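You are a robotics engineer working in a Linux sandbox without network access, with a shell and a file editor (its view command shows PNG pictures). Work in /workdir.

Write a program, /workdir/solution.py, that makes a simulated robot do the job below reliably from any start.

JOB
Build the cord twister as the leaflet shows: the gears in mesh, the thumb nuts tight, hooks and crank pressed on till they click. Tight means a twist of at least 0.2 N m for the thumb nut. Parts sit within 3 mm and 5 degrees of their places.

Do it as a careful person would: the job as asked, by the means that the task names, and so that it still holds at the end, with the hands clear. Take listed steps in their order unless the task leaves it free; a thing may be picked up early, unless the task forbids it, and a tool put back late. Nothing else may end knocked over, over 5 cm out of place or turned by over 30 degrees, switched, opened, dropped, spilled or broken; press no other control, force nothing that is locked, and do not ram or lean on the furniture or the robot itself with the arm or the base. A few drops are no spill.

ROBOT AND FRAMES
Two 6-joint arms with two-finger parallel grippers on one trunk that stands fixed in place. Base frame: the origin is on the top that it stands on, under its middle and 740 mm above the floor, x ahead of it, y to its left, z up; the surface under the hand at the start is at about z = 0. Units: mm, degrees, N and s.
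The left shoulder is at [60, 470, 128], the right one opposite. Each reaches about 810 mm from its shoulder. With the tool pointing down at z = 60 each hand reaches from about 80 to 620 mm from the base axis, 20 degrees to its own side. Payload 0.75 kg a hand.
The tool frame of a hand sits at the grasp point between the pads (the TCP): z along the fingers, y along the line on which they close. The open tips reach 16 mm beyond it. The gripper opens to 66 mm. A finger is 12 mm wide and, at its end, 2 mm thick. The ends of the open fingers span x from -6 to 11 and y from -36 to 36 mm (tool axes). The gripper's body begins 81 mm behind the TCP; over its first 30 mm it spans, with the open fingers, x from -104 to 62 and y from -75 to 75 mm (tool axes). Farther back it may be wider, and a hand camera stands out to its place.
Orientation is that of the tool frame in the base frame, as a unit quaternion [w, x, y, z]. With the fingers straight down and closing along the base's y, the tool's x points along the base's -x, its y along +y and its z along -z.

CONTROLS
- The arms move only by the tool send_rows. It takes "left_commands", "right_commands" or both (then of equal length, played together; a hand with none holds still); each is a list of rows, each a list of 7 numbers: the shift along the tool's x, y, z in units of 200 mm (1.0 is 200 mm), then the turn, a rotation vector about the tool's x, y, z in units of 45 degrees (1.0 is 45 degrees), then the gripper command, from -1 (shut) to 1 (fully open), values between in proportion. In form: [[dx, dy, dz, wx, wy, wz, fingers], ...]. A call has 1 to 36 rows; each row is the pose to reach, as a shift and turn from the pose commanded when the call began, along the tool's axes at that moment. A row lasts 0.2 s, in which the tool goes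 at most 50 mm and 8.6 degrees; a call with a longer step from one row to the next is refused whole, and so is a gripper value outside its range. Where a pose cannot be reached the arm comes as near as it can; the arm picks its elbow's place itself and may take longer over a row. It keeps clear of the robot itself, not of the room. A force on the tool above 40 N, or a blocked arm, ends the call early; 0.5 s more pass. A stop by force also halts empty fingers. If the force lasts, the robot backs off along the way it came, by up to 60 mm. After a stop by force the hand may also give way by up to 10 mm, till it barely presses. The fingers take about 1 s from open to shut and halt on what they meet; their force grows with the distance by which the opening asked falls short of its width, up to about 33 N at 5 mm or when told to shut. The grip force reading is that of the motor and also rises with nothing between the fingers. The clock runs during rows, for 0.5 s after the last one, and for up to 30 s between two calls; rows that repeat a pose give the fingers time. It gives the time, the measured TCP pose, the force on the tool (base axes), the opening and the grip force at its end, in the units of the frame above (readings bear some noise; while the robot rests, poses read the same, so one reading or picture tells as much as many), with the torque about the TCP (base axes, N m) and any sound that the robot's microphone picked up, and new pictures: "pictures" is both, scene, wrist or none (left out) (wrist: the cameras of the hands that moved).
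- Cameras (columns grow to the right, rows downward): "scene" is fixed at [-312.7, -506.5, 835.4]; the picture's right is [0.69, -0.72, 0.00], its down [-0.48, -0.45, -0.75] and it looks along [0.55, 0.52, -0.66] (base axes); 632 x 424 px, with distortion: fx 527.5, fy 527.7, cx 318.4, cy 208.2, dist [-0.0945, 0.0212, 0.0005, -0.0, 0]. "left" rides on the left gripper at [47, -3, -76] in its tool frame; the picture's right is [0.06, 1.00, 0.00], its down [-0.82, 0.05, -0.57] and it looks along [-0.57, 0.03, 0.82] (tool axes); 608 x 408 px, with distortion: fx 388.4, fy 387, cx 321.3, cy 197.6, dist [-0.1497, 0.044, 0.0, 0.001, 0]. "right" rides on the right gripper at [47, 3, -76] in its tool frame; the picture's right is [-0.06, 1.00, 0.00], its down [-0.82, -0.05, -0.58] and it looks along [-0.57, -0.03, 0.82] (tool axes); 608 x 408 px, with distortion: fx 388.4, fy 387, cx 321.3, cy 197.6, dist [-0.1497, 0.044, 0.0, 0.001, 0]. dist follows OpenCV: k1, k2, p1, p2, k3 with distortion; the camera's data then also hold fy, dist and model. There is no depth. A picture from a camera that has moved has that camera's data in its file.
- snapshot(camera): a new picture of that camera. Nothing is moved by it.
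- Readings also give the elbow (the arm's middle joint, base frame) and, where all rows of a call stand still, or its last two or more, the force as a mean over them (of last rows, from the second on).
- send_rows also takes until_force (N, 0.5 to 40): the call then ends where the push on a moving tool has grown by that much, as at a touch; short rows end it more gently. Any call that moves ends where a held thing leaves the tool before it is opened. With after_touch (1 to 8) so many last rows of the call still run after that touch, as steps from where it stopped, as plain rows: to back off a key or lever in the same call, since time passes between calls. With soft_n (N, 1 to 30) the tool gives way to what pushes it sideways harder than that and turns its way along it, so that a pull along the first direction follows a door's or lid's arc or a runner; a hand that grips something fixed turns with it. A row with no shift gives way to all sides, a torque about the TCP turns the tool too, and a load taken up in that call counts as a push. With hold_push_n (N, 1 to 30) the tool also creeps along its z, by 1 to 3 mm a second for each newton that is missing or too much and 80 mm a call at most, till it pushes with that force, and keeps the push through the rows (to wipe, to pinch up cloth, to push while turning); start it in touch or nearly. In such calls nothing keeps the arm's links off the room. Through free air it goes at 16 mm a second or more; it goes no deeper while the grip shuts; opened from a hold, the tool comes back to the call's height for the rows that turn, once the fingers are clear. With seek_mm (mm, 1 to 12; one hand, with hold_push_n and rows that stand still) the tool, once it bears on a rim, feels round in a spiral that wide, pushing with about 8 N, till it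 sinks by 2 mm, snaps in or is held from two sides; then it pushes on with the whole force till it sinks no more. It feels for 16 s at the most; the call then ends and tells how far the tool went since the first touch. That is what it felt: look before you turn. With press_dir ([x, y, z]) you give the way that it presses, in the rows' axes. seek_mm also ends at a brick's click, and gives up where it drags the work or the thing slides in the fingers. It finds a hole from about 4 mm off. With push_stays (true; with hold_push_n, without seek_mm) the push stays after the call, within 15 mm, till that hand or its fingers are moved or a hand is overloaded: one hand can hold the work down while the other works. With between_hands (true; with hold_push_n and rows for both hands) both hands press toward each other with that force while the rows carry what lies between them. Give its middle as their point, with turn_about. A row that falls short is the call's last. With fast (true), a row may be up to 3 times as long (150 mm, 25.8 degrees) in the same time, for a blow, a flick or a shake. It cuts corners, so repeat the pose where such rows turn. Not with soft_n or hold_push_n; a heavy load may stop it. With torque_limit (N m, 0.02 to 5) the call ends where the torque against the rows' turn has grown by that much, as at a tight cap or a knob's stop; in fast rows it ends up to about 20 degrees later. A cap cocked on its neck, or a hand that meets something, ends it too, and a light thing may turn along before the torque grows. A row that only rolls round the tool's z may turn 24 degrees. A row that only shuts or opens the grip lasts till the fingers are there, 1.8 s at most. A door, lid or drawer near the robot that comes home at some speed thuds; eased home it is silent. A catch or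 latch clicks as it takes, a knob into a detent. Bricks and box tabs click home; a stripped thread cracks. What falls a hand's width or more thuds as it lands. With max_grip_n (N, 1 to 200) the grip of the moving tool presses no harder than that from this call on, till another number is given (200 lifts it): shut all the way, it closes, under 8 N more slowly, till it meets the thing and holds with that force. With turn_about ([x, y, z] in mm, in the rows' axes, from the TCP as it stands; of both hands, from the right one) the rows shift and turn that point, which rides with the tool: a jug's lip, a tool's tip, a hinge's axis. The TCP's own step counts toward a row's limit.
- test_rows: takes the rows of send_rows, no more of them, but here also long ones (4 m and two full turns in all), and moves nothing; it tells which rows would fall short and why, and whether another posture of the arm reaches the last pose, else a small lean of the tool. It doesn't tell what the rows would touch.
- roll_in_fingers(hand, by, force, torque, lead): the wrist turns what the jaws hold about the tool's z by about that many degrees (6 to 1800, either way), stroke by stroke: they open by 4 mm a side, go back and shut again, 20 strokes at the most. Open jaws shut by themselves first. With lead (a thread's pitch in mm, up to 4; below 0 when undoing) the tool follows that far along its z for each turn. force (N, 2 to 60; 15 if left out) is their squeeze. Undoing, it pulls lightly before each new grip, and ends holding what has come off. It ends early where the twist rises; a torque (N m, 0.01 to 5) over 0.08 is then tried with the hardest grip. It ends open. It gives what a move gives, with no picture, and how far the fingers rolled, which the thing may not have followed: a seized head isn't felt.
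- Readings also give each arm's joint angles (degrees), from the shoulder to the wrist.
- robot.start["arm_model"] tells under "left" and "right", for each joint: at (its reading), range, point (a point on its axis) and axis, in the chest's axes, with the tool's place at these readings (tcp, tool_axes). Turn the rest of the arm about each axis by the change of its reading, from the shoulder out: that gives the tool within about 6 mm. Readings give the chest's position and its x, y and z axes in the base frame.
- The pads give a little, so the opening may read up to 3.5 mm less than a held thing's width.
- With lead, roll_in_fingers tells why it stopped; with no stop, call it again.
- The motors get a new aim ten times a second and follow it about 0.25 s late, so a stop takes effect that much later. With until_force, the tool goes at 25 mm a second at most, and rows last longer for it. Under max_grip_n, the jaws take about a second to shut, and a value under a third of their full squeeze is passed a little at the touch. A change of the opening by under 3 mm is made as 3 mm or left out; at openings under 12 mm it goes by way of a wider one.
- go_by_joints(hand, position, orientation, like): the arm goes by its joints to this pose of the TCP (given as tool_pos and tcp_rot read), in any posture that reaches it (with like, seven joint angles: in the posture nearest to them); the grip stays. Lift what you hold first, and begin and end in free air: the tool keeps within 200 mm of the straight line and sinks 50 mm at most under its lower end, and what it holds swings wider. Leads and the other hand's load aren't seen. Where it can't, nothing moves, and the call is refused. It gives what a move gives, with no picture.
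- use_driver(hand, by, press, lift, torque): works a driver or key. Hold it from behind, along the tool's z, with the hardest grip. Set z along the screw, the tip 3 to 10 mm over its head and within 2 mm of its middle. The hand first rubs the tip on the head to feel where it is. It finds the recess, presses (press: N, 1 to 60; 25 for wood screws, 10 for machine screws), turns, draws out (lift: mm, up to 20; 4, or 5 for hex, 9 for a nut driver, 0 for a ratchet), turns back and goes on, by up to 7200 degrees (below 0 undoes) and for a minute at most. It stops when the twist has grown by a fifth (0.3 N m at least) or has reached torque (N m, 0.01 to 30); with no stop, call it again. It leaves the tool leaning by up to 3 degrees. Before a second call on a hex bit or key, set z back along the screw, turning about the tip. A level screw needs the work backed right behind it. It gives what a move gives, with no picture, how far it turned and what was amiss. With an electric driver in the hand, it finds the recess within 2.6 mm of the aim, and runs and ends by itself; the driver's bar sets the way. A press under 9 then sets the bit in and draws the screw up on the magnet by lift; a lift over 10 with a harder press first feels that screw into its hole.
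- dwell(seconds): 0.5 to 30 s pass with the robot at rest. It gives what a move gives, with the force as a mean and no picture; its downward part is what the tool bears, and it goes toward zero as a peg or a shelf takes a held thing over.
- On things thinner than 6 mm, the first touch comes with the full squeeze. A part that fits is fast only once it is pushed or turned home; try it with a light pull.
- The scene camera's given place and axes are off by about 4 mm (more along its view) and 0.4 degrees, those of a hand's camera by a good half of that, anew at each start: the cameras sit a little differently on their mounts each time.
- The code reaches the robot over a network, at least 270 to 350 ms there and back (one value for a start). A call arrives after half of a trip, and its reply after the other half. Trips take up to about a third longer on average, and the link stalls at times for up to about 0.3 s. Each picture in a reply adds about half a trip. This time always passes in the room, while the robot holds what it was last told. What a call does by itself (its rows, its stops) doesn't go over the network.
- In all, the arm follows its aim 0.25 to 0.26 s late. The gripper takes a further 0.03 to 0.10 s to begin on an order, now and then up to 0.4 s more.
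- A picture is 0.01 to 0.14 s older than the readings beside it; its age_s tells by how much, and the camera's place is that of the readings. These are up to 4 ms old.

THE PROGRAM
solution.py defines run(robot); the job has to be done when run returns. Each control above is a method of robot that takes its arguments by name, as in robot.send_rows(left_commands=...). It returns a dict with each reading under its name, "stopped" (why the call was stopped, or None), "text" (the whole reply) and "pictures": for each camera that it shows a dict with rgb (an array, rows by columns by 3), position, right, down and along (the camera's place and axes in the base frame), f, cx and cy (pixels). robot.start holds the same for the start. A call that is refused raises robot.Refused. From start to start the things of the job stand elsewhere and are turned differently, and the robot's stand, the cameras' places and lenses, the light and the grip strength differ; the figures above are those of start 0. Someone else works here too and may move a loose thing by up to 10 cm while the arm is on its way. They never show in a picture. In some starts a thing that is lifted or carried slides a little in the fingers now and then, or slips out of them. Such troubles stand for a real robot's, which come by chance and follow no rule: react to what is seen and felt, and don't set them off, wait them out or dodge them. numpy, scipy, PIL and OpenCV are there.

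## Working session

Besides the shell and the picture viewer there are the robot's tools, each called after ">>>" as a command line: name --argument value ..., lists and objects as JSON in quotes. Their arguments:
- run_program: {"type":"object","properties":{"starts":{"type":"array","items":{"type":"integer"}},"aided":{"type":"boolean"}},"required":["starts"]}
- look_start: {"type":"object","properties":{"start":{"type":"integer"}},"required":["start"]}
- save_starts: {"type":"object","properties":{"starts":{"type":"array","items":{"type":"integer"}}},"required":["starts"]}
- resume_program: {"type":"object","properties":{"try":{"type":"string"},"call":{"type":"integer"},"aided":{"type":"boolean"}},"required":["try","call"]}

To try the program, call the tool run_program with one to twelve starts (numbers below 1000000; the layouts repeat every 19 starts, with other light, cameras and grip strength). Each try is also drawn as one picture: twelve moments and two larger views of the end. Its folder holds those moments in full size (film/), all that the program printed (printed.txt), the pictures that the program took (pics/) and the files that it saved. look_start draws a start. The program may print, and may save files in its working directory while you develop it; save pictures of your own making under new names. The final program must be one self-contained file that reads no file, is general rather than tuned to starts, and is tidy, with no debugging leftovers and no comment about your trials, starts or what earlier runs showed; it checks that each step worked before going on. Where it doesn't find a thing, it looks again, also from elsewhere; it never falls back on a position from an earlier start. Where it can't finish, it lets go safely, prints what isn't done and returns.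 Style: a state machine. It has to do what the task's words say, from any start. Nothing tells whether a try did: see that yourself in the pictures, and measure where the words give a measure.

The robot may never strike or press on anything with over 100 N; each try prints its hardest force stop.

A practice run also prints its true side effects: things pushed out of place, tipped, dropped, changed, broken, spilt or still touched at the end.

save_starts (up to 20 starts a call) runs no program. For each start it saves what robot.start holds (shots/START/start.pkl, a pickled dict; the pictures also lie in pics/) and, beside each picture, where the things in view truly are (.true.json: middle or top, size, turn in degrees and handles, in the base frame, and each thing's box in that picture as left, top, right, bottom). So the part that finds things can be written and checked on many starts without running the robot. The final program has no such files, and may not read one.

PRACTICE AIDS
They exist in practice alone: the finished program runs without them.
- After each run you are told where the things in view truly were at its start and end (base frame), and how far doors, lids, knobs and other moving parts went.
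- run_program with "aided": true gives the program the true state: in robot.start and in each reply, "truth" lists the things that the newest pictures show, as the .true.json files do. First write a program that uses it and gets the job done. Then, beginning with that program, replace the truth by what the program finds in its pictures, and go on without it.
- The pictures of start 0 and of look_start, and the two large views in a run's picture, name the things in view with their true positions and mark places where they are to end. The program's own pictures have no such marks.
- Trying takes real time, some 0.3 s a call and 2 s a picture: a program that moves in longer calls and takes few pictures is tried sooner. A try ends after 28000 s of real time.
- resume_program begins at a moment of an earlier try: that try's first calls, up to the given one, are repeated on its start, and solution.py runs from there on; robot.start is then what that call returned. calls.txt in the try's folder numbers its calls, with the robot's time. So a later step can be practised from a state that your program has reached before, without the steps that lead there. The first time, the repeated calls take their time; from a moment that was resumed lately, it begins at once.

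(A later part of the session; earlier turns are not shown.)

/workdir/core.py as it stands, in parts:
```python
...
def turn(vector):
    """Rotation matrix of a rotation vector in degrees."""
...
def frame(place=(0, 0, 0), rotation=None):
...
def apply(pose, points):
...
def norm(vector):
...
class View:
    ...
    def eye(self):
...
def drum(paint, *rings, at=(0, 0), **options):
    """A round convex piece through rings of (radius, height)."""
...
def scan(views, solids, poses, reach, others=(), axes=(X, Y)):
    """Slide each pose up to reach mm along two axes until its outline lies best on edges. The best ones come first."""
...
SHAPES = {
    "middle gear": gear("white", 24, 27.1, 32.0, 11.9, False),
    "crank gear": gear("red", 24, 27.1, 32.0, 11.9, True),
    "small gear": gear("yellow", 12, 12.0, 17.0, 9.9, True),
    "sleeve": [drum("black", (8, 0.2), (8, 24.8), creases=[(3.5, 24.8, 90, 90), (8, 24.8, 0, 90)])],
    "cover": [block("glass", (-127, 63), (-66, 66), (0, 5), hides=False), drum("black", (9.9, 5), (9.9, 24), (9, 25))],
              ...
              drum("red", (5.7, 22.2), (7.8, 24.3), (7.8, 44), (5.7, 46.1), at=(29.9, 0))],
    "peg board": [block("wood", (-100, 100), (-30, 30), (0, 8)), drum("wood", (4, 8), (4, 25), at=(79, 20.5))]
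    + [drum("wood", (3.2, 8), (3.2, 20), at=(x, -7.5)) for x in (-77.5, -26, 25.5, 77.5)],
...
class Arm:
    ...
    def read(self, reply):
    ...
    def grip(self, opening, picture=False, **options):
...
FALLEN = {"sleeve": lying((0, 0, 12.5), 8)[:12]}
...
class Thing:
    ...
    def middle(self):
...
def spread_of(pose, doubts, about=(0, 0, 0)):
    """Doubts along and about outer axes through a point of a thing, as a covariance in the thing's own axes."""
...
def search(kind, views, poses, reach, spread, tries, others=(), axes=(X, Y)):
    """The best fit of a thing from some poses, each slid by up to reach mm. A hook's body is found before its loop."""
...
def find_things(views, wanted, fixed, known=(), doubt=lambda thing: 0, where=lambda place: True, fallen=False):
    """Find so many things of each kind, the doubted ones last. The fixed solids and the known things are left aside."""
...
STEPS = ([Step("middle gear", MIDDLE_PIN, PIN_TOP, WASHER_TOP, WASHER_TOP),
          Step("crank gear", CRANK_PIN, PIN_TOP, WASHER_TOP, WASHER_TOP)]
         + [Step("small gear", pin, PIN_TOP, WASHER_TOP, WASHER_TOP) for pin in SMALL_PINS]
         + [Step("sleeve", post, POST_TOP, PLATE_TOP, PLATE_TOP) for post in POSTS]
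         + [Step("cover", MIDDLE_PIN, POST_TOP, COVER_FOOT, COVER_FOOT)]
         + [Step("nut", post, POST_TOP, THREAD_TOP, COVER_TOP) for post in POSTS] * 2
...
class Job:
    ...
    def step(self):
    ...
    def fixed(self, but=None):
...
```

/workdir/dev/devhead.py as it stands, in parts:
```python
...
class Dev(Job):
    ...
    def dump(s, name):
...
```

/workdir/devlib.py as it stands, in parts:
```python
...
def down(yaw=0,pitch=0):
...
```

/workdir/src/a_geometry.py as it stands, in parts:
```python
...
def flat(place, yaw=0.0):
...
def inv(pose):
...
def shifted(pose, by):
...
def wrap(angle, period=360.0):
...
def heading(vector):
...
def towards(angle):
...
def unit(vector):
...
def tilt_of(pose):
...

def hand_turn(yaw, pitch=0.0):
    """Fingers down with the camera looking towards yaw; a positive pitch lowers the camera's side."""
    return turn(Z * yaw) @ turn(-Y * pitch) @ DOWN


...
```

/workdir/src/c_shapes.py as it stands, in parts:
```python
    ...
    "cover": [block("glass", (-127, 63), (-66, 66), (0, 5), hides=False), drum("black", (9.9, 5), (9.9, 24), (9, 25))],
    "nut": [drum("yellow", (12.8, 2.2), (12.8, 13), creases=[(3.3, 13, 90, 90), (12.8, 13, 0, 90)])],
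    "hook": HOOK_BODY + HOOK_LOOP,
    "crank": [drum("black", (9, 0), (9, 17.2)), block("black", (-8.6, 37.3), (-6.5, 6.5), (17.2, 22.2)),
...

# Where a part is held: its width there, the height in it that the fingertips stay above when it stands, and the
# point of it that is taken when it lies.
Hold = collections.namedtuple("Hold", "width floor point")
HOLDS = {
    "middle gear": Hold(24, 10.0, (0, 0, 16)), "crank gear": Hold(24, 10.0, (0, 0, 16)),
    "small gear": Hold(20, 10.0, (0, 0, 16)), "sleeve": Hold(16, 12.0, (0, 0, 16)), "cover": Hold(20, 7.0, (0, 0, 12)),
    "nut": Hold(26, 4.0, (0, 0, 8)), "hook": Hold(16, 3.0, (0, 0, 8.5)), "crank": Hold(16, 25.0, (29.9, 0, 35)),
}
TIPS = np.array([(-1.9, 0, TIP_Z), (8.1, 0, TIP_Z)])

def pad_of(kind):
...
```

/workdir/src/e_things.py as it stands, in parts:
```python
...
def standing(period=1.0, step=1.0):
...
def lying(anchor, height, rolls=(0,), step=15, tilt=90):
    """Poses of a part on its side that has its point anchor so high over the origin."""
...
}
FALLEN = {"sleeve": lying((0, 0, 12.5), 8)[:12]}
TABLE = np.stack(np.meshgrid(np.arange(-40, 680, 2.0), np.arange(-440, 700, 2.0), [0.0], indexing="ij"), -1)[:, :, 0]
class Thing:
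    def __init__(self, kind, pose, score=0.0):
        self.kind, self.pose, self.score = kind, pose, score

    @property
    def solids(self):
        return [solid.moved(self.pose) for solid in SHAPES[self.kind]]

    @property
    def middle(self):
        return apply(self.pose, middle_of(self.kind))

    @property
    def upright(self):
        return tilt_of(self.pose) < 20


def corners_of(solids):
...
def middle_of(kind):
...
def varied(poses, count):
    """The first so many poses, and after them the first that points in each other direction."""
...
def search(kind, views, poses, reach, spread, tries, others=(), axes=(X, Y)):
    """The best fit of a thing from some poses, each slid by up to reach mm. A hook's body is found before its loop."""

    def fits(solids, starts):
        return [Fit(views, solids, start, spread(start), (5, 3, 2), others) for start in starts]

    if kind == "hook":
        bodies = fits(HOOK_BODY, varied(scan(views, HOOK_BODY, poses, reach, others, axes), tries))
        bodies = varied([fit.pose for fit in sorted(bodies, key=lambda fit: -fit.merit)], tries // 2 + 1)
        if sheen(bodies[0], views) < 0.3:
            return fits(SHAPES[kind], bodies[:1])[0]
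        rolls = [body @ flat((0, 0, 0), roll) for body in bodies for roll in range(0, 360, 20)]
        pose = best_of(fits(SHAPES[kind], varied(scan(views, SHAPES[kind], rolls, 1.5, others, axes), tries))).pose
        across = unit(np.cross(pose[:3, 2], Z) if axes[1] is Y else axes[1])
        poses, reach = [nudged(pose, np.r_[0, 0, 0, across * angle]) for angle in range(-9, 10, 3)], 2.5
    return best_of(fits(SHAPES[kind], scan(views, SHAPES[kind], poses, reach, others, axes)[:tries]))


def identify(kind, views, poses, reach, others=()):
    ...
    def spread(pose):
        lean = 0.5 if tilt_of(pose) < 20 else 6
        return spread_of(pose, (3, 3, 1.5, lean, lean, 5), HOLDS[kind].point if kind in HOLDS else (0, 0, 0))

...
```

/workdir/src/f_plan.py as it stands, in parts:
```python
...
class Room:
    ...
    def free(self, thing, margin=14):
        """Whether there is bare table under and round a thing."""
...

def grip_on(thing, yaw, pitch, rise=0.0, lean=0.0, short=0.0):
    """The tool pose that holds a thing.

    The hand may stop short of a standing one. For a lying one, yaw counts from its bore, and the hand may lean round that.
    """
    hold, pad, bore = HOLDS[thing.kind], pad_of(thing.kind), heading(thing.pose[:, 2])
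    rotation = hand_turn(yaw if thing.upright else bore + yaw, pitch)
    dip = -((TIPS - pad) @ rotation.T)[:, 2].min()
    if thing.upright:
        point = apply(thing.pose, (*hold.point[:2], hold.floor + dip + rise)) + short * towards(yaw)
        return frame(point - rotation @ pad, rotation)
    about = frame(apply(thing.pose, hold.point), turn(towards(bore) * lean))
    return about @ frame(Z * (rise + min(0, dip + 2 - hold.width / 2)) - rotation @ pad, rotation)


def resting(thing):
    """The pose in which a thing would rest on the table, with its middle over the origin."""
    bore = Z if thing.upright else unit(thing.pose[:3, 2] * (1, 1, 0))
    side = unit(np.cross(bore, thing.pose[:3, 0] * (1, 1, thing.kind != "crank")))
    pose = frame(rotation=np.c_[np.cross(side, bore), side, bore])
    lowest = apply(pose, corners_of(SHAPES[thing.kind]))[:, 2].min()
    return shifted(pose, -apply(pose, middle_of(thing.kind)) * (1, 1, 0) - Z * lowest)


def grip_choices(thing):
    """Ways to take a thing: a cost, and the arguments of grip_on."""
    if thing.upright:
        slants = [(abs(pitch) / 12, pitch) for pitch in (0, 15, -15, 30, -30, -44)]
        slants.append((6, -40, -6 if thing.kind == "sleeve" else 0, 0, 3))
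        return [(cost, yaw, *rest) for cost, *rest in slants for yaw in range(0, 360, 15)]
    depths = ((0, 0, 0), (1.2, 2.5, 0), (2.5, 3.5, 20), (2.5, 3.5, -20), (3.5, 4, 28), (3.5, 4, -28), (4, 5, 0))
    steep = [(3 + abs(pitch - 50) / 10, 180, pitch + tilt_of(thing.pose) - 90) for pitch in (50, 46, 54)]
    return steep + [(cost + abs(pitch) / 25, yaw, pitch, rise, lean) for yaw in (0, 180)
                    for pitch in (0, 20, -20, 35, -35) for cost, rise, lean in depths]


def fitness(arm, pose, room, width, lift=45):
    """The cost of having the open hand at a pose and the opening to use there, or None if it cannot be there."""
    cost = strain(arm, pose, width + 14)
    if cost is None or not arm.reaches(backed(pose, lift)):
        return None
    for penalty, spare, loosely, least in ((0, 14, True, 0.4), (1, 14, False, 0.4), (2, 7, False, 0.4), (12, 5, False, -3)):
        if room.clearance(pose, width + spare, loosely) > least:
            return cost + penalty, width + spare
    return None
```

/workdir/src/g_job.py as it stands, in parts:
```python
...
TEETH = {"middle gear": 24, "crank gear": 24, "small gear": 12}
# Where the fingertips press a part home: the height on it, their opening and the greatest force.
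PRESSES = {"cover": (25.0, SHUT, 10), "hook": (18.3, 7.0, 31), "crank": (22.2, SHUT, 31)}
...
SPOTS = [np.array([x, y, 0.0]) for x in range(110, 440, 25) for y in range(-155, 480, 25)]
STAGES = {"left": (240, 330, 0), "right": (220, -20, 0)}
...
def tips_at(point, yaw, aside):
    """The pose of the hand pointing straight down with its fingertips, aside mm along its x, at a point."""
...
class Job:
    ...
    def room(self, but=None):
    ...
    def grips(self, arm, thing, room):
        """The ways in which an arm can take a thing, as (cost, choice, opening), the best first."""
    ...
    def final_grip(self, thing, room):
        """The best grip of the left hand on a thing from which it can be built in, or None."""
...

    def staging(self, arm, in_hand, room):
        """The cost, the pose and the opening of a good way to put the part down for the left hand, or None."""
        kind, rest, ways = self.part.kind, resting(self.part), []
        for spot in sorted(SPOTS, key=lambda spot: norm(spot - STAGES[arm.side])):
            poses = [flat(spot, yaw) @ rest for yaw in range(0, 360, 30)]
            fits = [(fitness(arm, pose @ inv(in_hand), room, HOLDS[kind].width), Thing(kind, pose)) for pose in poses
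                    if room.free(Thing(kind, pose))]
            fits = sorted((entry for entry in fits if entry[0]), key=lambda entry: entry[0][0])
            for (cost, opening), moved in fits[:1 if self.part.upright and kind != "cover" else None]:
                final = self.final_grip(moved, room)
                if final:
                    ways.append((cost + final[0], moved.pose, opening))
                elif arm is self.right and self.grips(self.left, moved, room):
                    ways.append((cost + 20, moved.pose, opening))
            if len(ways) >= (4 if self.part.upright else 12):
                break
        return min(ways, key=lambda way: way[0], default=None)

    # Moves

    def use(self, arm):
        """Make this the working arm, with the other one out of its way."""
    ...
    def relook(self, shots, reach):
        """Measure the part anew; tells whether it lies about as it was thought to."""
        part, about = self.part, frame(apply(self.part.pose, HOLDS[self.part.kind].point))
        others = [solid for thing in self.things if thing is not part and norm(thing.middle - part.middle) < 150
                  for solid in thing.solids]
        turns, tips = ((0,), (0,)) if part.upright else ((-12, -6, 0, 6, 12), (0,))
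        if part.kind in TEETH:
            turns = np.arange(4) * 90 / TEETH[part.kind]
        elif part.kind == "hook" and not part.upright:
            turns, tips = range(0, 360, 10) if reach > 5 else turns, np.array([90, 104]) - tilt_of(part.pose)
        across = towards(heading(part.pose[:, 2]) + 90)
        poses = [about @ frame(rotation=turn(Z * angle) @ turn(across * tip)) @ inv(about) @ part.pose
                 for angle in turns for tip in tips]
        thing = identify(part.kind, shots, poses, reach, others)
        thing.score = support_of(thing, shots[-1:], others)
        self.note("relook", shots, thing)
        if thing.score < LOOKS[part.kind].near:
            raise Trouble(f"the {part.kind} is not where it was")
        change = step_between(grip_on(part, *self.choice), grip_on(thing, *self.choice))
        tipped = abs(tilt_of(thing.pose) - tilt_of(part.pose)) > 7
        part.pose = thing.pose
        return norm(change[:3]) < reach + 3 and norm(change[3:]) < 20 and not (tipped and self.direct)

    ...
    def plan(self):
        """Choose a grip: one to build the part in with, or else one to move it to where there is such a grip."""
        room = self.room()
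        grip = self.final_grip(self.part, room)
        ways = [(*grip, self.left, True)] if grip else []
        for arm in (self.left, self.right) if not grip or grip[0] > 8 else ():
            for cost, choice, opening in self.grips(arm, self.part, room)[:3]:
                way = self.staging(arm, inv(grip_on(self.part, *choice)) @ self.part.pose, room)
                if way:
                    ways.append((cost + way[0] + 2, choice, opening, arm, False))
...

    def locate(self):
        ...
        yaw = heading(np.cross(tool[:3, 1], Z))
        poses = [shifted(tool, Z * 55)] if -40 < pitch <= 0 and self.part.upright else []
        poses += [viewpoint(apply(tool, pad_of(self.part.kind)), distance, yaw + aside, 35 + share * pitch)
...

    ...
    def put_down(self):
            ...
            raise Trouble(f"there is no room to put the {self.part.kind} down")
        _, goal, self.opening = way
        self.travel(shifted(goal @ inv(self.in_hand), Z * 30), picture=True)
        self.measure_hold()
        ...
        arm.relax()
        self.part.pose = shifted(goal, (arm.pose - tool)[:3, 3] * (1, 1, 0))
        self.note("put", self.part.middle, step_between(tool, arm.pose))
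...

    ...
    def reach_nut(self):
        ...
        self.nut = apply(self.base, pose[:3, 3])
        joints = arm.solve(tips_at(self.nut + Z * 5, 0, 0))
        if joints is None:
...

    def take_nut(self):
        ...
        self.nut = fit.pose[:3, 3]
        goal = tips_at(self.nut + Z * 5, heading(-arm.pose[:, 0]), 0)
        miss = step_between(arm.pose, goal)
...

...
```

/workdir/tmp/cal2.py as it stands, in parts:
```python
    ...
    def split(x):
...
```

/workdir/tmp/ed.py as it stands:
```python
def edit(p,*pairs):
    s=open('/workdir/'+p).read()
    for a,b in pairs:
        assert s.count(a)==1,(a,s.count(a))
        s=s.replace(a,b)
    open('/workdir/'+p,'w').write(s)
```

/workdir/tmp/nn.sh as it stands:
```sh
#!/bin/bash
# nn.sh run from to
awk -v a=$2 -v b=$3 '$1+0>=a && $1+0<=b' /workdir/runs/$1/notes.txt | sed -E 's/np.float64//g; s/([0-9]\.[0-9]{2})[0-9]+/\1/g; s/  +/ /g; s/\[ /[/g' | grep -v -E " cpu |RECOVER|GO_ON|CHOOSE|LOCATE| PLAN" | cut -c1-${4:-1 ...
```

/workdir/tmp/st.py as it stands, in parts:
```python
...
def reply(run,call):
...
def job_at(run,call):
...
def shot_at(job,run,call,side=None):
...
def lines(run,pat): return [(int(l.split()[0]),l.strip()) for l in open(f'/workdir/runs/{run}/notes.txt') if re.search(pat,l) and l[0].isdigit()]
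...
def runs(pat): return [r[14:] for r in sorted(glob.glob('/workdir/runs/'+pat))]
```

```bash
cd /workdir; grep -h -A4 "GRASP.* nut" runs/03[3-5]*/notes.txt | grep gripped | awk '{print $3}' | sort | uniq -c | tr '\n' ';'; echo; grep -B12 "left the tool" runs/026_start3/notes.txt | head -14 | cut -c1-150; bash tmp/nn.sh 035_start41 335 400 150; bash tmp/nn.sh 035_start45 238 262 150;  bash tmp/nn.sh 034_start27 308 345 150
```

```text
     15 23.0;      8 23.1;      6 23.2;      1 23.3;      2 23.9;      1 24.1;      1 24.2;      1 24.4;      3 24.5;      5 24.6;      6 24.7;      8 24.8;      2 24.9;      2 25.1;
             ~~~~^^^^^
  File "solution.py", line 1569, in then
    job.dump(state.__name__); job.say(state.__name__.upper()); state = state()
                                                                       ~~~~~^^
  File "solution.py", line 1331, in put_down
    self.travel(shifted(self.goal @ inv(self.in_hand), Z * 30), picture=True)
    ~~~~~~~~~~~^^^^^^^^^^^^^^^^^^^^^^^^^^^^^^^^^^^^^^^^^^^^^^^^^^^^^^^^^^^^^^
  File "solution.py", line 1139, in travel
    self.arm.follow(route(self.arm, goal, self.room(), self.load(), pace), picture)
    ~~~~~~~~~~~~~~~^^^^^^^^^^^^^^^^^^^^^^^^^^^^^^^^^^^^^^^^^^^^^^^^^^^^^^^^^^^^^^^^
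  File "solution.py", line 630, in follow
    raise Trouble(f"the {self.side} arm was stopped: {self.reply['stopped']}")
<run_path>.Trouble: the left arm was stopped: stopped in row 9 (left hand): the held thing left the tool; the commanded pose is now the measured one
339 gripped 23.0 [-0. 0.37 -2.41 0.21 0.2 0.14]
340 hold 0.86 n94 [-0.3 0.23 0.51 0.19 -0.98 0.08] gap 23.0 n065
340 CARRY 10 left nut t=823
341 TROUBLE Trouble stopped in row 4 (left hand): the held thing left the tool; the commanded pose is now the measured one 
342 SEEK 10 left nut t=827
345 found [(array([370.87, 282.37, 3.18]), (0.77))]
345 choice left [330, 0] 31 True
346 relook nut 0.79 [371.46 282.42 1.84] moved [0.6 0.05 -1.34] tilt 0.2 n066
346 GRASP 10 left nut t=845
348 relook nut 0.74 [371.56 282.07 1.05] moved [0.1 -0.35 -0.79] tilt 0.6 n067
355 gripped 24.6 [1.11 1.15 2.21 -0.66 0.04 0.07]
356 hold 0.78 n91 [-0.23 0.13 -0.15 -0.05 -1.05 0.44] gap 24.6 n068
356 CARRY 10 left nut t=859
357 hold 0.80 n93 [-0.08 0.05 0.2 0.26 -0.57 0.53] gap 24.6 n069
357 base 0.63 n41 [-0.06 -0.96 -0.62 0.04 0.03 0.19] n070
357 INSERT 10 left nut t=864
364 over [0.1 0.95 -3.98 -0.1 0.29 0.08]
365 down 50.3 52.22 [-0.8 -1.76] 2.4
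366 down 44.5 50.95 [0.41 -3.01] 10.6
367 wiggle 51.26 0.0
368 wiggle 50.96 2.3
369 wiggle 50.08 -1.0
370 wiggle 48.34 1.1
371 again 44.5 47.75 3.3
374 CHECK 10 left nut t=890
375 base 0.76 n330 [-0.11 0.28 -0.06 -0.15 0.06 -0.23] n071
375 built nut 0.28 n22 [-0.08 0.13 -0.16 -0.17 0.08 0.01] n072
376 base 0.79 n271 [0.63 -0.6 -1.12 -0.05 0.1 0.1 ] n073
376 built nut 0.28 n23 [-0.88 -0.67 1.06 -0.02 -0.15 0.19] n074
377 base 0.70 n322 [-0.25 0.64 -0.25 -0.18 -0.14 0.13] n075
377 built nut 0.21 n16 [-0.9 -0.67 -0.92 0.09 0.01 -0.07] n076
377 SEEK 10 left nut t=904
380 found []
380 SURVEY 10 left nut t=918
238 relook nut 0.90 [313.57 284.19 5.37] moved [0.07 -0.31 -0.3 ] tilt 0.6 n056
242 gripped 23.0 [-0.19 0.29 -0.11 -0.23 0.03 0.26]
243 hold 0.86 n93 [-2.14 0.23 0.31 0.04 -1.01 0.19] gap 23.0 n057
243 CARRY 9 left nut t=605
244 TROUBLE Trouble stopped in row 10 (left hand): the held thing left the tool; the commanded pose is now the measured one 
245 SEEK 9 left nut t=610
248 found []
248 SURVEY 9 left nut t=623
311 gripped 23.2 [0.27 0.4 -1.6 0.28 -0.16 0.16]
312 hold 0.82 n89 [-1.23 0.18 0.53 -0.02 -1.07 0.11] gap 23.2 n066
312 CARRY 10 left nut t=754
313 TROUBLE Trouble stopped in row 5 (left hand): the held thing left the tool; the commanded pose is now the measured one 
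314 SEEK 10 left nut t=758
317 found [(array([174.47, 131.23, 6.21]), (0.91))]
317 choice left [285, 0] 40 True
318 relook nut 0.92 [174.9 131.17 5.5 ] moved [0.43 -0.05 -0.7 ] tilt 0.3 n067
318 GRASP 10 left nut t=777
320 relook nut 0.84 [174.74 130.91 5.69] moved [-0.16 -0.26 0.18] tilt 0.6 n068
324 gripped 23.2 [-0.02 0.64 -1.58 0.14 -0.59 -0.18]
325 hold 0.94 n101 [-0.88 0.23 0.57 -0.12 -1.48 0.16] gap 23.2 n069
325 CARRY 10 left nut t=787
326 hold 0.90 n96 [-0.17 0.02 0.26 -0.15 -0.38 0.14] gap 23.2 n070
326 base 0.70 n51 [0.22 -0.54 -0.13 0. 0.01 0.24] n071
326 INSERT 10 left nut t=791
333 over [0.93 -0.16 -1.49 -0.38 0.18 -0.27]
334 down 50.3 54.44 [0.78 -2.07] 1.6
335 down 44.5 48.09 [1.22 -1.72] 2.7
338 CHECK 10 left nut t=807
339 base 0.66 n289 [0.71 -0.53 -0.5 -0.01 -0.01 -0.38] n072
339 built nut 0.71 n54 [-0.04 0.15 0.34 -0.29 0.01 -0.33] 
339 REACH_NUT 10 left nut t=809
340 SCREW 10 left nut t=818
342 nut 0.91 [346.15 92.64 45.46] in tool [-1.73 0.88 45.5 ] 
```

```bash
cd /workdir; export PYTHONPATH=$PYTHONPATH:.:tmp; python3 build.py; rm -rf tmp/src_old4; cp -r src tmp/src_old4; cat > tmp/nut2.py <<'E'
from st import *
import core
OLD=SHAPES['nut']
NEW=[drum("yellow",(12.7,4.1),(12.7,13),creases=[(3.3,13,90,90),(12.7,13,0,90),(12.7,4.1,-90,0)]), drum("yellow",(6.95,0),(6.95,4.1),creases=[(3.3,0,-90,-90),(6.95,0,-90,0),(6.95,4.1,-90,0)])]
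FLIP=frame((0,0,13),turn(Y*180))
def one(run):
    out=[]
    for call,l in lines(run,r'^\d+  relook nut'):
        job=job_at(run,call-1) if lines(run,rf'^{call} (GRASP|PLAN|RECOVER)') else job_at(run,call)
        s=shot_at(job,run,call);m=np.array(re.search(r'\[(.*?)\]',l).group(1).split(),float)
        if float(l.split()[3])<0.5: continue
        p=frame(m*(1,1,0));r=[]
        for shape,pose in ((OLD,p),(NEW,p),(NEW,p@FLIP)):
            SHAPES['nut']=shape
            sp=lambda pose: spread_of(pose,(3,3,1.5,.5,.5,5),(0,0,8))
            f=search('nut',[s],[pose],10,sp,1);r+=[f.support,f.merit,apply(f.pose,(0,0,6.5))[2]-6.5]
        out.append((run,call,norm(s.eye-m),*r))
    return out
if __name__=='__main__':
    import multiprocessing as mp
    R=sum(mp.Pool(2).map(one,runs('03[45]_*')),[]);pickle.dump(R,open('tmp/nut2.pkl','wb'))
    A=np.array([r[2:] for r in R]);print(len(A));print(np.percentile(A,[0,5,50,95,100],axis=0))
    d=A[:,8]/A[:,5]
    for i in np.argsort(-d)[:10]: print(R[i][:2],A[i])
E
time python3 tmp/nut2.py; grep -h -E "^[0-9]+  (down|again) 44.5 " runs/03[45]*/notes.txt | awk '{printf "%.1f ", $4}'
```

```text
137
[[104.01   0.36   1.75  -4.51   0.79  48.7   -4.4    0.53  26.95  -0.67]
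 [107.59   0.71  38.3   -2.56   0.83  55.08  -1.87   0.59  34.17   1.73]
 [147.13   0.85  62.15  -1.48   0.92  65.8   -0.41   0.63  46.45   3.08]
 [168.4    0.91  77.43  -0.53   0.96  90.78   0.5    0.72  61.18   4.1 ]
 [171.31   0.97  81.8    1.18   0.97  95.45   1.21   0.93 115.05   4.96]]
('035_start41', 346) [151.81   0.72  41.45  -4.51   0.79  48.8   -3.51   0.93  83.6   -0.41]
('035_start41', 348) [111.72   0.36   1.75   1.18   0.8   68.15  -4.4    0.93 115.05  -0.67]
('034_start23', 319) [150.13   0.85  48.4   -0.59   0.93  55.4    0.14   0.78  50.05   2.78]
('035_start43', 279) [152.61   0.81  44.7   -2.37   0.89  52.7   -1.84   0.74  46.35   0.94]
('034_start35', 420) [152.41   0.85  55.15  -1.62   0.91  62.15  -0.66   0.73  53.3    2.56]
('034_start30', 310) [155.18   0.85  55.15  -1.6    0.9   61.15  -0.46   0.72  51.7    2.67]
('035_start39', 478) [150.57   0.83  48.65  -1.51   0.9   55.    -0.92   0.72  45.6    1.87]
('034_start32', 272) [106.63   0.8   70.4   -2.33   0.9   87.05  -1.16   0.69  69.6    2.74]
('034_start23', 321) [109.27   0.97  76.6   -0.32   0.94  72.6    0.42   0.8   57.55   4.11]
('035_start43', 359) [150.55   0.88  60.45  -1.07   0.88  60.45   0.24   0.68  47.25   3.49]
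51.1 52.6 52.9 53.8 53.9 45.4 48.1 46.8 47.2 46.2 47.1 46.3 45.9 45.1 45.6 45.3 47.4 45.3 47.6 45.8 46.6 46.9 46.6 47.1 47.1 46.6 45.7 44.3 45.9 46.7 47.4 46.4 51.2 54.4 54.6 54.2 44.1 46.0 45.8 46.0 45.9 46.5 46.5 47.0 45.6 45.7 46.5 45.7 46.6 54.5 45.5 46.1 47.5 47.8 45.7 46.0 45.0 45.6 45.9 47.1 47.0 45.5 45.9 47.1 46.2 47.1 47.3 47.2 46.1 53.7 45.6 47.4 45.9 46.9 46.5 46.3 44.7 45.4 51.0 47.8 52.3 52.4 52.0 46.1 47.2 47.3 47.3 47.3 47.1 45.4 45.8 50.8 43.6 46.9 47.4 45.6 48.5 47.9 44.5 55.1 46.4 46.5 45.3 45.2 48.4 45.3 54.6 44.5 46.3 46.0 47.3 47.0 45.1 46.4 44.7 48.8 46.2 47.0 51.9 45.2 45.4 
real	0m6.184s
user	0m8.629s
sys	0m1.014s
```

```bash
cd /workdir; export PYTHONPATH=$PYTHONPATH:.:tmp; grep -c "nut does not go on" runs/03[3-5]*/notes.txt | grep -v ":0"; for r in 035_start40 035_start48; do n=$(grep -m1 "nut does not go on" runs/$r/notes.txt | cut -d' ' -f1); echo == $r; bash tmp/nn.sh $r $((n-28)) $((n+22)) 130; done
```

```text
runs/034_start23/notes.txt:4
runs/034_start33/notes.txt:3
runs/034_start37/notes.txt:1
runs/035_start40/notes.txt:1
runs/035_start41/notes.txt:3
runs/035_start48/notes.txt:1
== 035_start40
224 CHECK 8 left cover t=547
225 base 0.68 n338 [-0.07 -0.08 0.31 -0.11 -0.04 -0.07] n054
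225 built cover 0.92 n196 [0.24 -0.04 -0.77 -0.2 0.06 -0.16] 
225 choice left [315, 0] 40 True
226 relook nut 0.86 [256.86 313.72 6.24] moved [0.38 -0.17 -1.49] tilt 0.1 n055
226 GRASP 9 left nut t=554
228 relook nut 0.85 [256.86 313.47 6.6 ] moved [-0. -0.26 0.36] tilt 0.4 n056
233 gripped 24.7 [0.09 0.16 -1.53 -0.52 0.06 -0.21]
234 hold 0.92 n109 [-0.26 0.15 0.99 0.01 -1.51 -0.07] gap 24.7 n057
234 CARRY 9 left nut t=566
235 hold 0.94 n111 [-0.02 -0.01 0.06 0.04 -0.11 -0.13] gap 24.7 n058
235 base 0.75 n109 [-0.65 1.08 0.62 -0.07 0.07 0.3 ] n059
235 INSERT 9 left nut t=570
242 over [0.12 1.01 -2. -0.02 -0.09 -0.09]
243 down 50.3 54.59 [-1.22 -1.46] 9.2
244 down 44.5 53.66 [-0.04 -2.95] 15.5
245 wiggle 53.65 2.4
246 wiggle 53.57 4.8
247 wiggle 53.65 2.2
248 wiggle 53.57 2.4
249 wiggle 53.64 1.8
250 wiggle 53.36 3.5
251 wiggle 53.64 2.0
252 wiggle 53.65 3.3
252 TROUBLE Trouble the nut does not go on 
253 CARRY 9 left nut t=601
254 hold 0.91 n107 [0.42 -0.01 -0.84 -0.27 -1.24 0.12] gap 24.7 n060
254 base 0.73 n102 [-0.58 1.2 0.62 -0.05 0.06 0.27] n061
254 INSERT 9 left nut t=603
257 over [0.38 0.54 0.18 0.48 -0.12 0.3 ]
258 down 50.3 53.96 [-0.15 -0.31] 13.2
259 down 44.5 45.63 [1.86 -1.86] 3.7
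262 CHECK 9 left nut t=615
263 base 0.85 n282 [-0.19 0.07 -0.45 0.03 0.08 -0.13] n062
263 built nut 0.84 n21 [0.27 -0.72 3.33 0.15 -0.1 0.29] 
263 REACH_NUT 9 left nut t=617
264 SCREW 9 left nut t=626
266 nut 0.83 [338.92 234.72 45.53] in tool [-2.8 -0.22 44.11] 
269 shut [-0.18 0.68 -0.65 0.08 -0.18 0.02] 24.7 0.09
271 stroke 330.31 46.08 0.11 7.9 None
271 SCREW 9 left nut t=639
273 nut 0.74 [339.29 234.68 45. ] in tool [1.9 0.46 16.58] 
== 035_start48
456 gripped 23.1 [0.18 -0.16 -0.56 0.3 -0.12 -0.18]
457 hold 0.77 n70 [-1.12 0.26 0.68 -0.27 -4.08 -0.09] gap 23.1 n077
457 CARRY 11 left nut t=1105
458 hold 0.87 n81 [-0.33 0.1 0.62 -0.23 -0.66 -0.03] gap 23.1 n078
458 base 0.63 n128 [-0.33 0.11 -1.23 -0.01 0.02 0.04] n079
458 INSERT 11 left nut t=1111
465 over [-0.7 -0.39 -3.46 0.33 -0.59 0.11]
466 down 50.3 55.00 [3.42 -0.81] 5.6
467 wiggle 54.99 5.2
468 wiggle 54.94 -0.9
469 wiggle 55.04 0.0
470 wiggle 55.05 1.3
471 wiggle 54.97 2.3
472 wiggle 54.86 1.5
473 wiggle 54.93 1.7
474 wiggle 54.94 1.6
475 down 44.5 55.13 [7.05 -0.37] 4.2
476 wiggle 55.18 -0.1
477 wiggle 54.97 0.8
478 wiggle 55.04 -0.8
479 wiggle 55.48 0.2
480 wiggle 55.01 0.7
481 wiggle 54.66 0.7
482 wiggle 54.85 2.0
483 wiggle 54.74 0.8
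483 TROUBLE Trouble the nut does not go on 
484 CARRY 11 left nut t=1162
485 hold 0.85 n74 [-0.33 -0.03 0.4 0.27 -0.91 -0.17] gap 23.1 n080
485 base 0.66 n134 [-0.68 0.32 -1.11 0. 0.03 0.04] n081
485 INSERT 11 left nut t=1163
490 over [0.05 -0.33 2.7 -0.26 0.22 0.22]
491 down 50.3 54.94 [0.7 -0.66] 6.8
492 wiggle 55.00 1.8
493 wiggle 54.70 0.8
494 wiggle 54.88 0.7
495 wiggle 54.81 2.0
496 wiggle 54.77 1.3
497 wiggle 54.45 -0.2
498 wiggle 51.86 -1.6
499 again 50.3 49.70 1.7
500 down 44.5 46.38 [0.56 -0.37] 2.4
503 CHECK 11 left nut t=1195
504 base 0.79 n295 [0.2 -0.08 -0.72 -0.13 0.05 0.39] n082
504 built nut 0.65 n50 [-0.11 -0.17 0.14 0.34 0.01 0.38] 
504 REACH_NUT 11 left nut t=1200
505 SCREW 11 left nut t=1209
```

```bash
cd /workdir; export PYTHONPATH=$PYTHONPATH:.:tmp; cat > tmp/e1.py <<'E'
from ed import edit
edit('src/c_shapes.py',
('''    "nut": [drum("yellow", (12.8, 2.2), (12.8, 13), creases=[(3.3, 13, 90, 90), (12.8, 13, 0, 90)])],
''','''    "nut": [drum("yellow", (12.7, 4.1), (12.7, 13), creases=[(3.3, 13, 90, 90), (12.7, 13, 0, 90), (12.7, 4.1, -90, 0)]),
            drum("yellow", (6.95, 0), (6.95, 4.1), creases=[(3.3, 0, -90, -90), (6.95, 0, -90, 0), (6.95, 4.1, -90, 0)])],
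'''),
('"nut": Hold(26, 4.0, (0, 0, 8))','"nut": Hold(26, 3.4, (0, 0, 8.5))'),
('''TIPS = np''','''# The tilts of its bore at which a part comes to rest, if that is not only upright.
RESTS = {"small gear": (0, 112), "sleeve": (0, 90), "nut": (0, 90, 180), "hook": (90,), "crank": (90,)}
TIPS = np'''),
('\n\n\n\n# Where a part is held','\n\n\n# Where a part is held'))
edit('src/a_geometry.py',
('''def hand_turn(''','''def plumb(pose):
    """Whether the z axis points about straight up or down."""
    return abs(pose[2, 2]) > 0.94


def hand_turn('''))
edit('src/e_things.py',
('''FALLEN = {"sleeve": lying((0, 0, 12.5), 8)[:12]}''',
'''FALLEN = {"small gear": lying((0, 0, 10), 14.5, (15,), tilt=112), "sleeve": lying((0, 0, 12.5), 8)[:12],
          "nut": lying((0, 0, 8.5), 12) + lying((0, 0, 13), 0, step=360, tilt=180)}'''),
('''scan(views, SHAPES[kind], poses, reach, others, axes)[:tries]))''','''varied(scan(views, SHAPES[kind], poses, reach, others, axes), tries)))'''),
('lean = 0.5 if tilt_of(pose) < 20 else 6','lean = 0.5 if plumb(pose) else 6'),
('''
    @property
    def upright(self):
        return tilt_of(self.pose) < 20
''',''))
s=open('/workdir/src/f_plan.py').read()
a=s.index('def grip_on(');b=s.index('def fitness(')
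s=s[:a]+'''def grip_on(thing, yaw, pitch, rise=0.0, lean=0.0, short=0.0):
    """The tool pose that holds a thing.

    The hand may stop short of a standing one. For a lying one, yaw counts from its bore, and the hand may lean round that.
    """
    hold, pad, bore = HOLDS[thing.kind], pad_of(thing.kind), heading(thing.pose[:, 2])
    rotation = hand_turn(yaw if plumb(thing.pose) else bore + yaw, pitch)
    dip = -((TIPS - pad) @ rotation.T)[:, 2].min()
    if plumb(thing.pose):
        floor = hold.floor if thing.pose[2, 2] > 0 else corners_of(SHAPES[thing.kind])[:, 2].max() - 1.8
        point = apply(thing.pose, (*hold.point[:2], floor)) + (dip + rise) * Z + short * towards(yaw)
        return frame(point - rotation @ pad, rotation)
    about = frame(apply(thing.pose, hold.point), turn(towards(bore) * lean))
    return about @ frame(Z * (rise + min(0, dip + 2 - hold.width / 2)) - rotation @ pad, rotation)


def grip_choices(thing):
    """Ways to take a thing: a cost, and the arguments of grip_on."""
    if plumb(thing.pose):
        slants = [(abs(pitch) / 12, pitch) for pitch in (0, 15, -15, 30, -30, -44)]
        slants.append((6, -40, -6 if thing.kind == "sleeve" else 0, 0, 3))
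        slants += [(3, 50), (3, -40)] * (tilt_of(thing.pose) > 90)
        return [(cost, yaw, *rest) for cost, *rest in slants for yaw in range(0, 360, 15)]
    depths = ((0, 0, 0), (1.2, 2.5, 0), (2.5, 3.5, 20), (2.5, 3.5, -20), (3.5, 4, 28), (3.5, 4, -28), (4, 5, 0))
    steep = [(3 + abs(pitch - 50) / 10, 180, pitch + tilt_of(thing.pose) - 90) for pitch in (50, 46, 54)]
    steep += [(3, 180, 54), (3, 0, -44)] * (thing.kind == "small gear")
    return steep + [(cost + abs(pitch) / 25, yaw, pitch, rise, lean) for yaw in (0, 180)
                    for pitch in (0, 20, -20, 35, -35) for cost, rise, lean in depths]


def on_table(kind, rotation, tilt):
    """The pose next to a rotation in which a part touches the table with its bore at a tilt, and is over the origin."""
    bore = turn(Z * heading(rotation[:, 2])) @ turn(Y * tilt)[:, 2]
    side = unit(np.cross(bore, rotation[:, 0] * (1, 1, kind != "crank")))
    pose = frame(rotation=np.c_[np.cross(side, bore), side, bore])
    lowest = apply(pose, corners_of(SHAPES[kind]))[:, 2].min()
    return shifted(pose, -apply(pose, middle_of(kind)) * (1, 1, 0) - Z * lowest)


def releases(kind, in_hand):
    """Yield the ways to put a held part down: a cost, its pose when it is let go, and the pose that it falls into."""
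    slope = heading(-in_hand[[2, 0], 2])
    for tilt in RESTS.get(kind, (0,)):
        pitch = min(wrap(slope - tilt), wrap(slope + tilt), key=abs)
        miss = pitch - np.clip(pitch, -43, 54)
        rotation = hand_turn(0, pitch - miss) @ in_hand[:3, :3]
        if abs(miss) < (5 if kind == "nut" and tilt == 90 else 24):
            yield (abs(miss) / 4 + (tilt - min(RESTS.get(kind, (0,)))) / 15,
                   on_table(kind, rotation, tilt_of(rotation) if abs(miss) > 2 else tilt), on_table(kind, rotation, tilt))


'''+s[b:]
open('/workdir/src/f_plan.py','w').write(s)
s=open('/workdir/src/g_job.py').read()
a=s.index('    def staging(');b=s.index('    # Moves')
s=s[:a]+'''    def staging(self, arm, in_hand, room):
        """A good way to put the part down for the left hand (cost, pose when let go, pose at rest, opening), or None."""
        kind, ways = self.part.kind, []
        for penalty, held, rest in releases(kind, in_hand):
            alike, wanted = plumb(rest) and kind != "cover", 12
            for spot in sorted(SPOTS, key=lambda spot: norm(spot - STAGES[arm.side])):
                places = [flat(spot, yaw) for yaw in range(0, 360, 30)]
                fits = [(fitness(arm, place @ held @ inv(in_hand), room, HOLDS[kind].width), place) for place in places
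                        if room.free(Thing(kind, place @ rest))]
                fits = sorted((entry for entry in fits if entry[0]), key=lambda entry: entry[0][0])
                for (cost, opening), place in fits[:1 if alike else None]:
                    moved = Thing(kind, place @ rest)
                    final = self.final_grip(moved, room)
                    if final or self.grips(self.left, moved, room):
                        ways.append((penalty + cost + (final[0] if final else 20), place @ held, moved.pose, opening))
                        wanted -= (3 if alike else 1) * (1 if final else 0.3)
                if wanted <= 0:
                    break
        return min(ways, key=lambda way: way[0], default=None)

'''+s[b:]
open('/workdir/src/g_job.py','w').write(s)
edit('src/g_job.py',
('''        turns, tips = ((0,), (0,)) if part.upright else ((-12, -6, 0, 6, 12), (0,))
        if part.kind in TEETH:
            turns = np.arange(4) * 90 / TEETH[part.kind]
        elif part.kind == "hook" and not part.upright:
            turns, tips''','''        turns, tips = (0,) if plumb(part.pose) else (-12, -6, 0, 6, 12), (0,)
        if part.kind == "hook" and not plumb(part.pose):
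            turns, tips'''),
('''@ inv(about) @ part.pose
                 for angle in turns for tip in tips]''','''@ inv(about) @ part.pose @ likeness
                 for angle in turns for tip in tips for likeness in LIKENESSES.get(part.kind, [np.eye(4)])]'''),
('''        tipped = abs(tilt_of(thing.pose) - tilt_of(part.pose)) > 7
''','''        tipped = abs(tilt_of(thing.pose) - tilt_of(part.pose)) > (7 if self.direct else 30)
'''),
('< 20 and not (tipped and self.direct)','< 20 and not tipped'),
('''# Where the fingertips press''','''# Turns of a part in itself that only a close look tells apart.
LIKENESSES = {kind: standing(360 / teeth, 90 / teeth) for kind, teeth in TEETH.items()}
LIKENESSES["nut"] = [np.eye(4), frame(Z * 13, turn(Y * 180))]
# Where the fingertips press'''),
('''            for cost, choice, opening in self.grips(arm, self.part, room)[:3]:
                way = self.staging(arm, inv(grip_on(self.part, *choice)) @ self.part.pose, room)
''','''            grips = [(*grip, inv(grip_on(self.part, *grip[1])) @ self.part.pose) for grip in self.grips(arm, self.part, room)]
            grips.sort(key=lambda grip: grip[0] + min((way[0] for way in releases(self.part.kind, grip[3])), default=50))
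            for cost, choice, opening, in_hand in grips[:3]:
                way = self.staging(arm, in_hand, room)
'''),
('-40 < pitch <= 0 and self.part.upright','-40 < pitch <= 0 and plumb(self.part.pose)'),
('''        _, goal, self.opening = way
''','''        _, goal, rest, self.opening = way
'''),
('self.part.pose = shifted(goal, (arm','self.part.pose = shifted(rest, (arm'),
('tips_at(self.nut + Z * 5, 0, 0)','tips_at(self.nut + Z * 4.2, 0, 0)'),
('tips_at(self.nut + Z * 5, head','tips_at(self.nut + Z * 4.2, head'),
)
E
python3 tmp/e1.py; python3 build.py; grep -n upright src/*.py dev/*.py | cut -c1-150; cat tmp/sv.py | head -40; cat tmp/holdtest.py | head -40
```

```text
src/c_shapes.py:98:# The tilts of its bore at which a part comes to rest, if that is not only upright.
from dv import *
import os
def survey(run):
    """calibrated survey shots of a dev run"""
    L=load(run,60);r=Fake(L[0]['o']);arms={k:Arm(r,k) for k in('left','right')}
    line=[l for l in open(f'runs/{run}/notes.txt') if ' things ' in l][0];n=int(line.split()[0])
    d,A,name=pickle.load(open(f'runs/{run}/state_{n}.pkl','rb'));S=[]
    for k in arms: arms[k].errors=A[k]['errors']
    for e in L[1:n+1]:
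        for k in (e['o'].get('pictures') or {}):
            if k in arms and 'left_tool_pos' in e['o']: arms[k].read(e['o']);S.append(arms[k].look())
    from cmp import truths
    return arms,S,d['base'],truths(L,n+1),L
def ortho(v,x0,x1,y0,y1,z,s=2):
    g=np.stack(np.meshgrid(np.arange(x1,x0,-1/s),np.arange(y1,y0,-1/s),[z],indexing='ij'),-1)[:,:,0];p=v.pixels(g)
    im=np.uint8(np.clip(v.colours(p)*v.clear(p)[...,None]*1.3,0,255));return im,v.clear(p).mean()
if __name__=='__main__':
    arms,S,B,T,L=survey('014_start8');ims=[]
    for c,w in(((60,470),170),((0,0),170)):
        O=[ortho(v,c[0]-w,c[0]+w,c[1]-w,c[1]+w,6,1.5)+(v,) for v in S];O.sort(key=lambda o:-o[1]/(norm(o[2].eye[:2]-c)+200))
        for im,_,v in O[:3]:
            im=np.ascontiguousarray(im)
            for r in (50,100,120): cv2.circle(im,(int(w*1.5),)*2,int(r*1.5),(255,0,255),1)
            ims.append(lab(im,v.eye.round()))
    sheet(ims,cols=3)
import sys;sys.path.insert(0,'/workdir/tmp')
from hk import *
rng=np.random.default_rng(0)
for run,off in [(a.split(':')[0],int(a.split(':')[1])) for a in sys.argv[2:]]:
  calls=[int(l.split()[0]) for l in open(f'runs/{run}/notes.txt') if ' hold ' in l]
  S=shots(run,calls,off)
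  for c,s in S.items():
    d=s.state
    if d.get('in_hand') is None: continue
    kind=(d['things'][d['part']] if isinstance(d['part'],int) else d['part'])['kind']
    if kind not in sys.argv[1]: continue
    t0=time.time();f=fit_held(s,kind,d['in_hand']);H=inv(s.tool)@f.pose;out=[]
    pad=pad_of(kind)
    for k in range(4):
        P=frame(pad+[rng.uniform(-3,3),0,rng.uniform(-5,2)],turn(Y*rng.uniform(-15,15)))@frame(-pad)@H
        g=fit_held(s,kind,P);e=step_between(f.pose,g.pose);out.append('%.1f/%.0f'%(norm(np.cross(e[:3],f.pose[:3,2])),np.degrees(np.arccos(min(1,f.pose[:3,2]@g.pose[:3,2])))))
    t=min(s.truth,key=lambda t:norm(t['centre']-s.tool[:3,3])) if s.truth else {'tilt':-1}
    print(run,c,kind,'%.2f n%d'%(f.support,f.count),'tilt %.1f true %d'%(tilt_of(f.pose),t['tilt']),out,'%.1fs'%((time.time()-t0)/5))
```

```bash
cd /workdir; export PYTHONPATH=$PYTHONPATH:.:tmp; cat > tmp/t1.py <<'E'
from st import *
# offline: finder on the logged pictures after the two slips, and plans for fallen parts
job=job_at('035_start41',342);S=[shot_at(job,'035_start41',c) for c in (343,344,345)]
lost=job.part;job.things=[t for t in job.things if t is not lost];t0=time.time()
F=find_things(S,{'nut':1},job.fixed(),job.things,job.doubt,lambda o:norm(o-lost.middle*(1,1,0))<170,fallen=True)
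print([(t.middle,round(t.score,2),round(tilt_of(t.pose))) for t in F],time.time()-t0)
def plan(job,part):
    job.things=[t for t in job.things if t is not job.part]+[part];job.part=part;job.use=lambda arm:setattr(job,'arm',arm)
    for k in range(4):
        t0=time.time();job.plan();print('  ',part.kind,'tilt %.0f'%tilt_of(part.pose),part.middle.round(),job.arm.side,job.choice,job.direct,'%.1fs'%(time.time()-t0))
        if job.direct: break
        way=job.staging(job.arm,inv(grip_on(part,*job.choice))@part.pose,job.room());print('      release tilt %.0f cost %.1f'%(tilt_of(way[1]),way[0]));part.pose=way[2]
plan(job,F[0])
job=job_at('035_start45',248);n=lines('035_start45',' things ')[1][0]
S=[]
for c in range(249,n+1):
    r=reply('035_start45',c)
    for k in (r.get('pictures') or {}):
        if 'left_tool_pos' in r: S.append(shot_at(job,'035_start45',c,k))
t0=time.time();wanted=collections.Counter([step.kind for step in set(STEPS)-set(job.built)]+["peg board","roll"])
F=find_things(S,wanted,job.fixed(),doubt=job.doubt,fallen=True)
print([(t.kind,t.middle.round(),round(t.score,2),round(tilt_of(t.pose))) for t in F],time.time()-t0)
job.things=F;job.part=None
for t in [t for t in F if t.kind=='nut' and tilt_of(t.pose)>20]: job.part=t;plan(job,t)
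for done,kind in ((2,'small gear'),(4,'small gear'),(5,'sleeve'),(7,'sleeve')):
    n=lines('035_start45',rf'PLAN {done} ')[0][0]
    for place,k in (((330,330,0),3),((300,-100,0),8)):
        job=job_at('035_start45',n);plan(job,Thing(kind,shifted(FALLEN[kind][k],np.array(place))))
E
python3 tmp/t1.py
```

```text
[(array([370.84, 282.35,   5.91]), np.float64(0.89), 180)] 0.5145087242126465Traceback (most recent call last):
  File "/workdir/tmp/t1.py", line 13, in <module>
    plan(job,F[0])
    ~~~~^^^^^^^^^^
  File "/workdir/tmp/t1.py", line 10, in plan
    t0=time.time();job.plan();print('  ',part.kind,'tilt %.0f'%tilt_of(part.pose),part.middle.round(),job.arm.side,job.choice,job.direct,'%.1fs'%(time.time()-t0))
                   ~~~~~~~~^^
  File "/workdir/core.py", line 1619, in plan
    grip = self.final_grip(self.part, room)
  File "/workdir/core.py", line 1383, in final_grip
    for cost, choice, opening in self.grips(self.left, thing, room):
                                 ~~~~~~~~~~^^^^^^^^^^^^^^^^^^^^^^^^
  File "/workdir/core.py", line 1373, in grips
    for cost, *choice in grip_choices(thing):
                         ~~~~~~~~~~~~^^^^^^^
  File "/workdir/core.py", line 1182, in grip_choices
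    slants += [(3, 50), (3, -40)] * (tilt_of(thing.pose) > 90)
              ~~~~~~~~~~~~~~~~~~~~^~~~~~~~~~~~~~~~~~~~~~~~~~~~
TypeError: can't multiply sequence by non-int of type 'numpy.bool'
```

```bash
cd /workdir; export PYTHONPATH=$PYTHONPATH:.:tmp; python3 - <<'E'
from ed import edit
edit('src/f_plan.py',('slants += [(3, 50), (3, -40)] * (tilt_of(thing.pose) > 90)','slants += [(3, 50), (3, -40)] if tilt_of(thing.pose) > 90 else []'),
('steep += [(3, 180, 54), (3, 0, -44)] * (thing.kind == "small gear")','steep += [(3, 180, 54), (3, 0, -44)] if thing.kind == "small gear" else []'))
E
python3 build.py; python3 tmp/t1.py; wc -l core.py
```

```text
[(array([370.84, 282.35,   5.91]), np.float64(0.89), 180)] 0.5491471290588379
   nut tilt 180 [371. 282.   6.] left [75, -40] False 5.8s
      release tilt 90 cost 10.6
   nut tilt 90 [210. 320.  13.] left [180, np.float64(50.0)] True 0.1s
[('peg board', array([ 401., -148.,   12.]), np.float64(0.98), 0), ('roll', array([ 401., -355.,   47.]), np.float64(0.7), 0), ('crank', array([ 459., -132.,    8.]), np.float64(0.91), 90), ('nut', array([ 94., 204.,   6.]), np.float64(0.92), 0), ('nut', array([200.,  16.,   6.]), np.float64(0.92), 0), ('nut', array([467., 258.,  12.]), np.float64(0.86), 93), ('hook', array([438.,  98.,   9.]), np.float64(0.71), 87), ('hook', array([ 340., -285.,    7.]), np.float64(0.7), 91), ('hook', array([ 503., -234.,    8.]), np.float64(0.65), 92)] 16.645219326019287
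   nut tilt 93 [467. 258.  12.] left [180, np.float64(52.56785544812078)] True 0.1s
   small gear tilt 112 [337. 337.  10.] left [0, -35, 0, 0] False 4.0s
      release tilt 23 cost 6.2
   small gear tilt 0 [210. 320.  21.] left [315, 0] True 0.1s
   small gear tilt 112 [295. -91.  10.] right [0, 0, 0, 0] False 5.4s
      release tilt 112 cost 27.5
   small gear tilt 112 [210. -30.  10.] right [0, 0, 0, 0] False 5.1s
      release tilt 112 cost 27.5
   small gear tilt 112 [210. -30.  10.] right [0, 0, 0, 0] False 5.4s
      release tilt 112 cost 27.5
   small gear tilt 112 [210. -30.  10.] right [0, 0, 0, 0] False 5.5s
      release tilt 112 cost 27.5
   small gear tilt 112 [337. 337.  10.] left [0, -35, 0, 0] False 4.1s
      release tilt 23 cost 6.2
   small gear tilt 0 [210. 320.  21.] left [315, 0] True 0.1s
   small gear tilt 112 [295. -91.  10.] right [0, 0, 0, 0] False 5.9s
      release tilt 112 cost 27.5
   small gear tilt 112 [210. -30.  10.] right [0, 0, 0, 0] False 5.5s
      release tilt 112 cost 27.5
   small gear tilt 112 [210. -30.  10.] right [0, 0, 0, 0] False 5.4s
      release tilt 112 cost 27.5
   small gear tilt 112 [210. -30.  10.] right [0, 0, 0, 0] False 5.4s
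      release tilt 112 cost 27.5
   sleeve tilt 90 [330. 330.   8.] left [180, np.float64(50.0)] True 0.1s
   sleeve tilt 90 [ 300. -100.    8.] right [0, 0, 0, 0] False 3.3s
      release tilt 90 cost 9.4
   sleeve tilt 90 [260. -55.   8.] left [180, np.float64(50.0)] True 0.1s
   sleeve tilt 90 [330. 330.   8.] left [180, np.float64(50.0)] True 0.1s
   sleeve tilt 90 [ 300. -100.    8.] right [0, 0, 0, 0] False 3.1s
      release tilt 90 cost 9.4
   sleeve tilt 90 [260. -55.   8.] left [180, np.float64(50.0)] True 0.0s
1950 core.py
```

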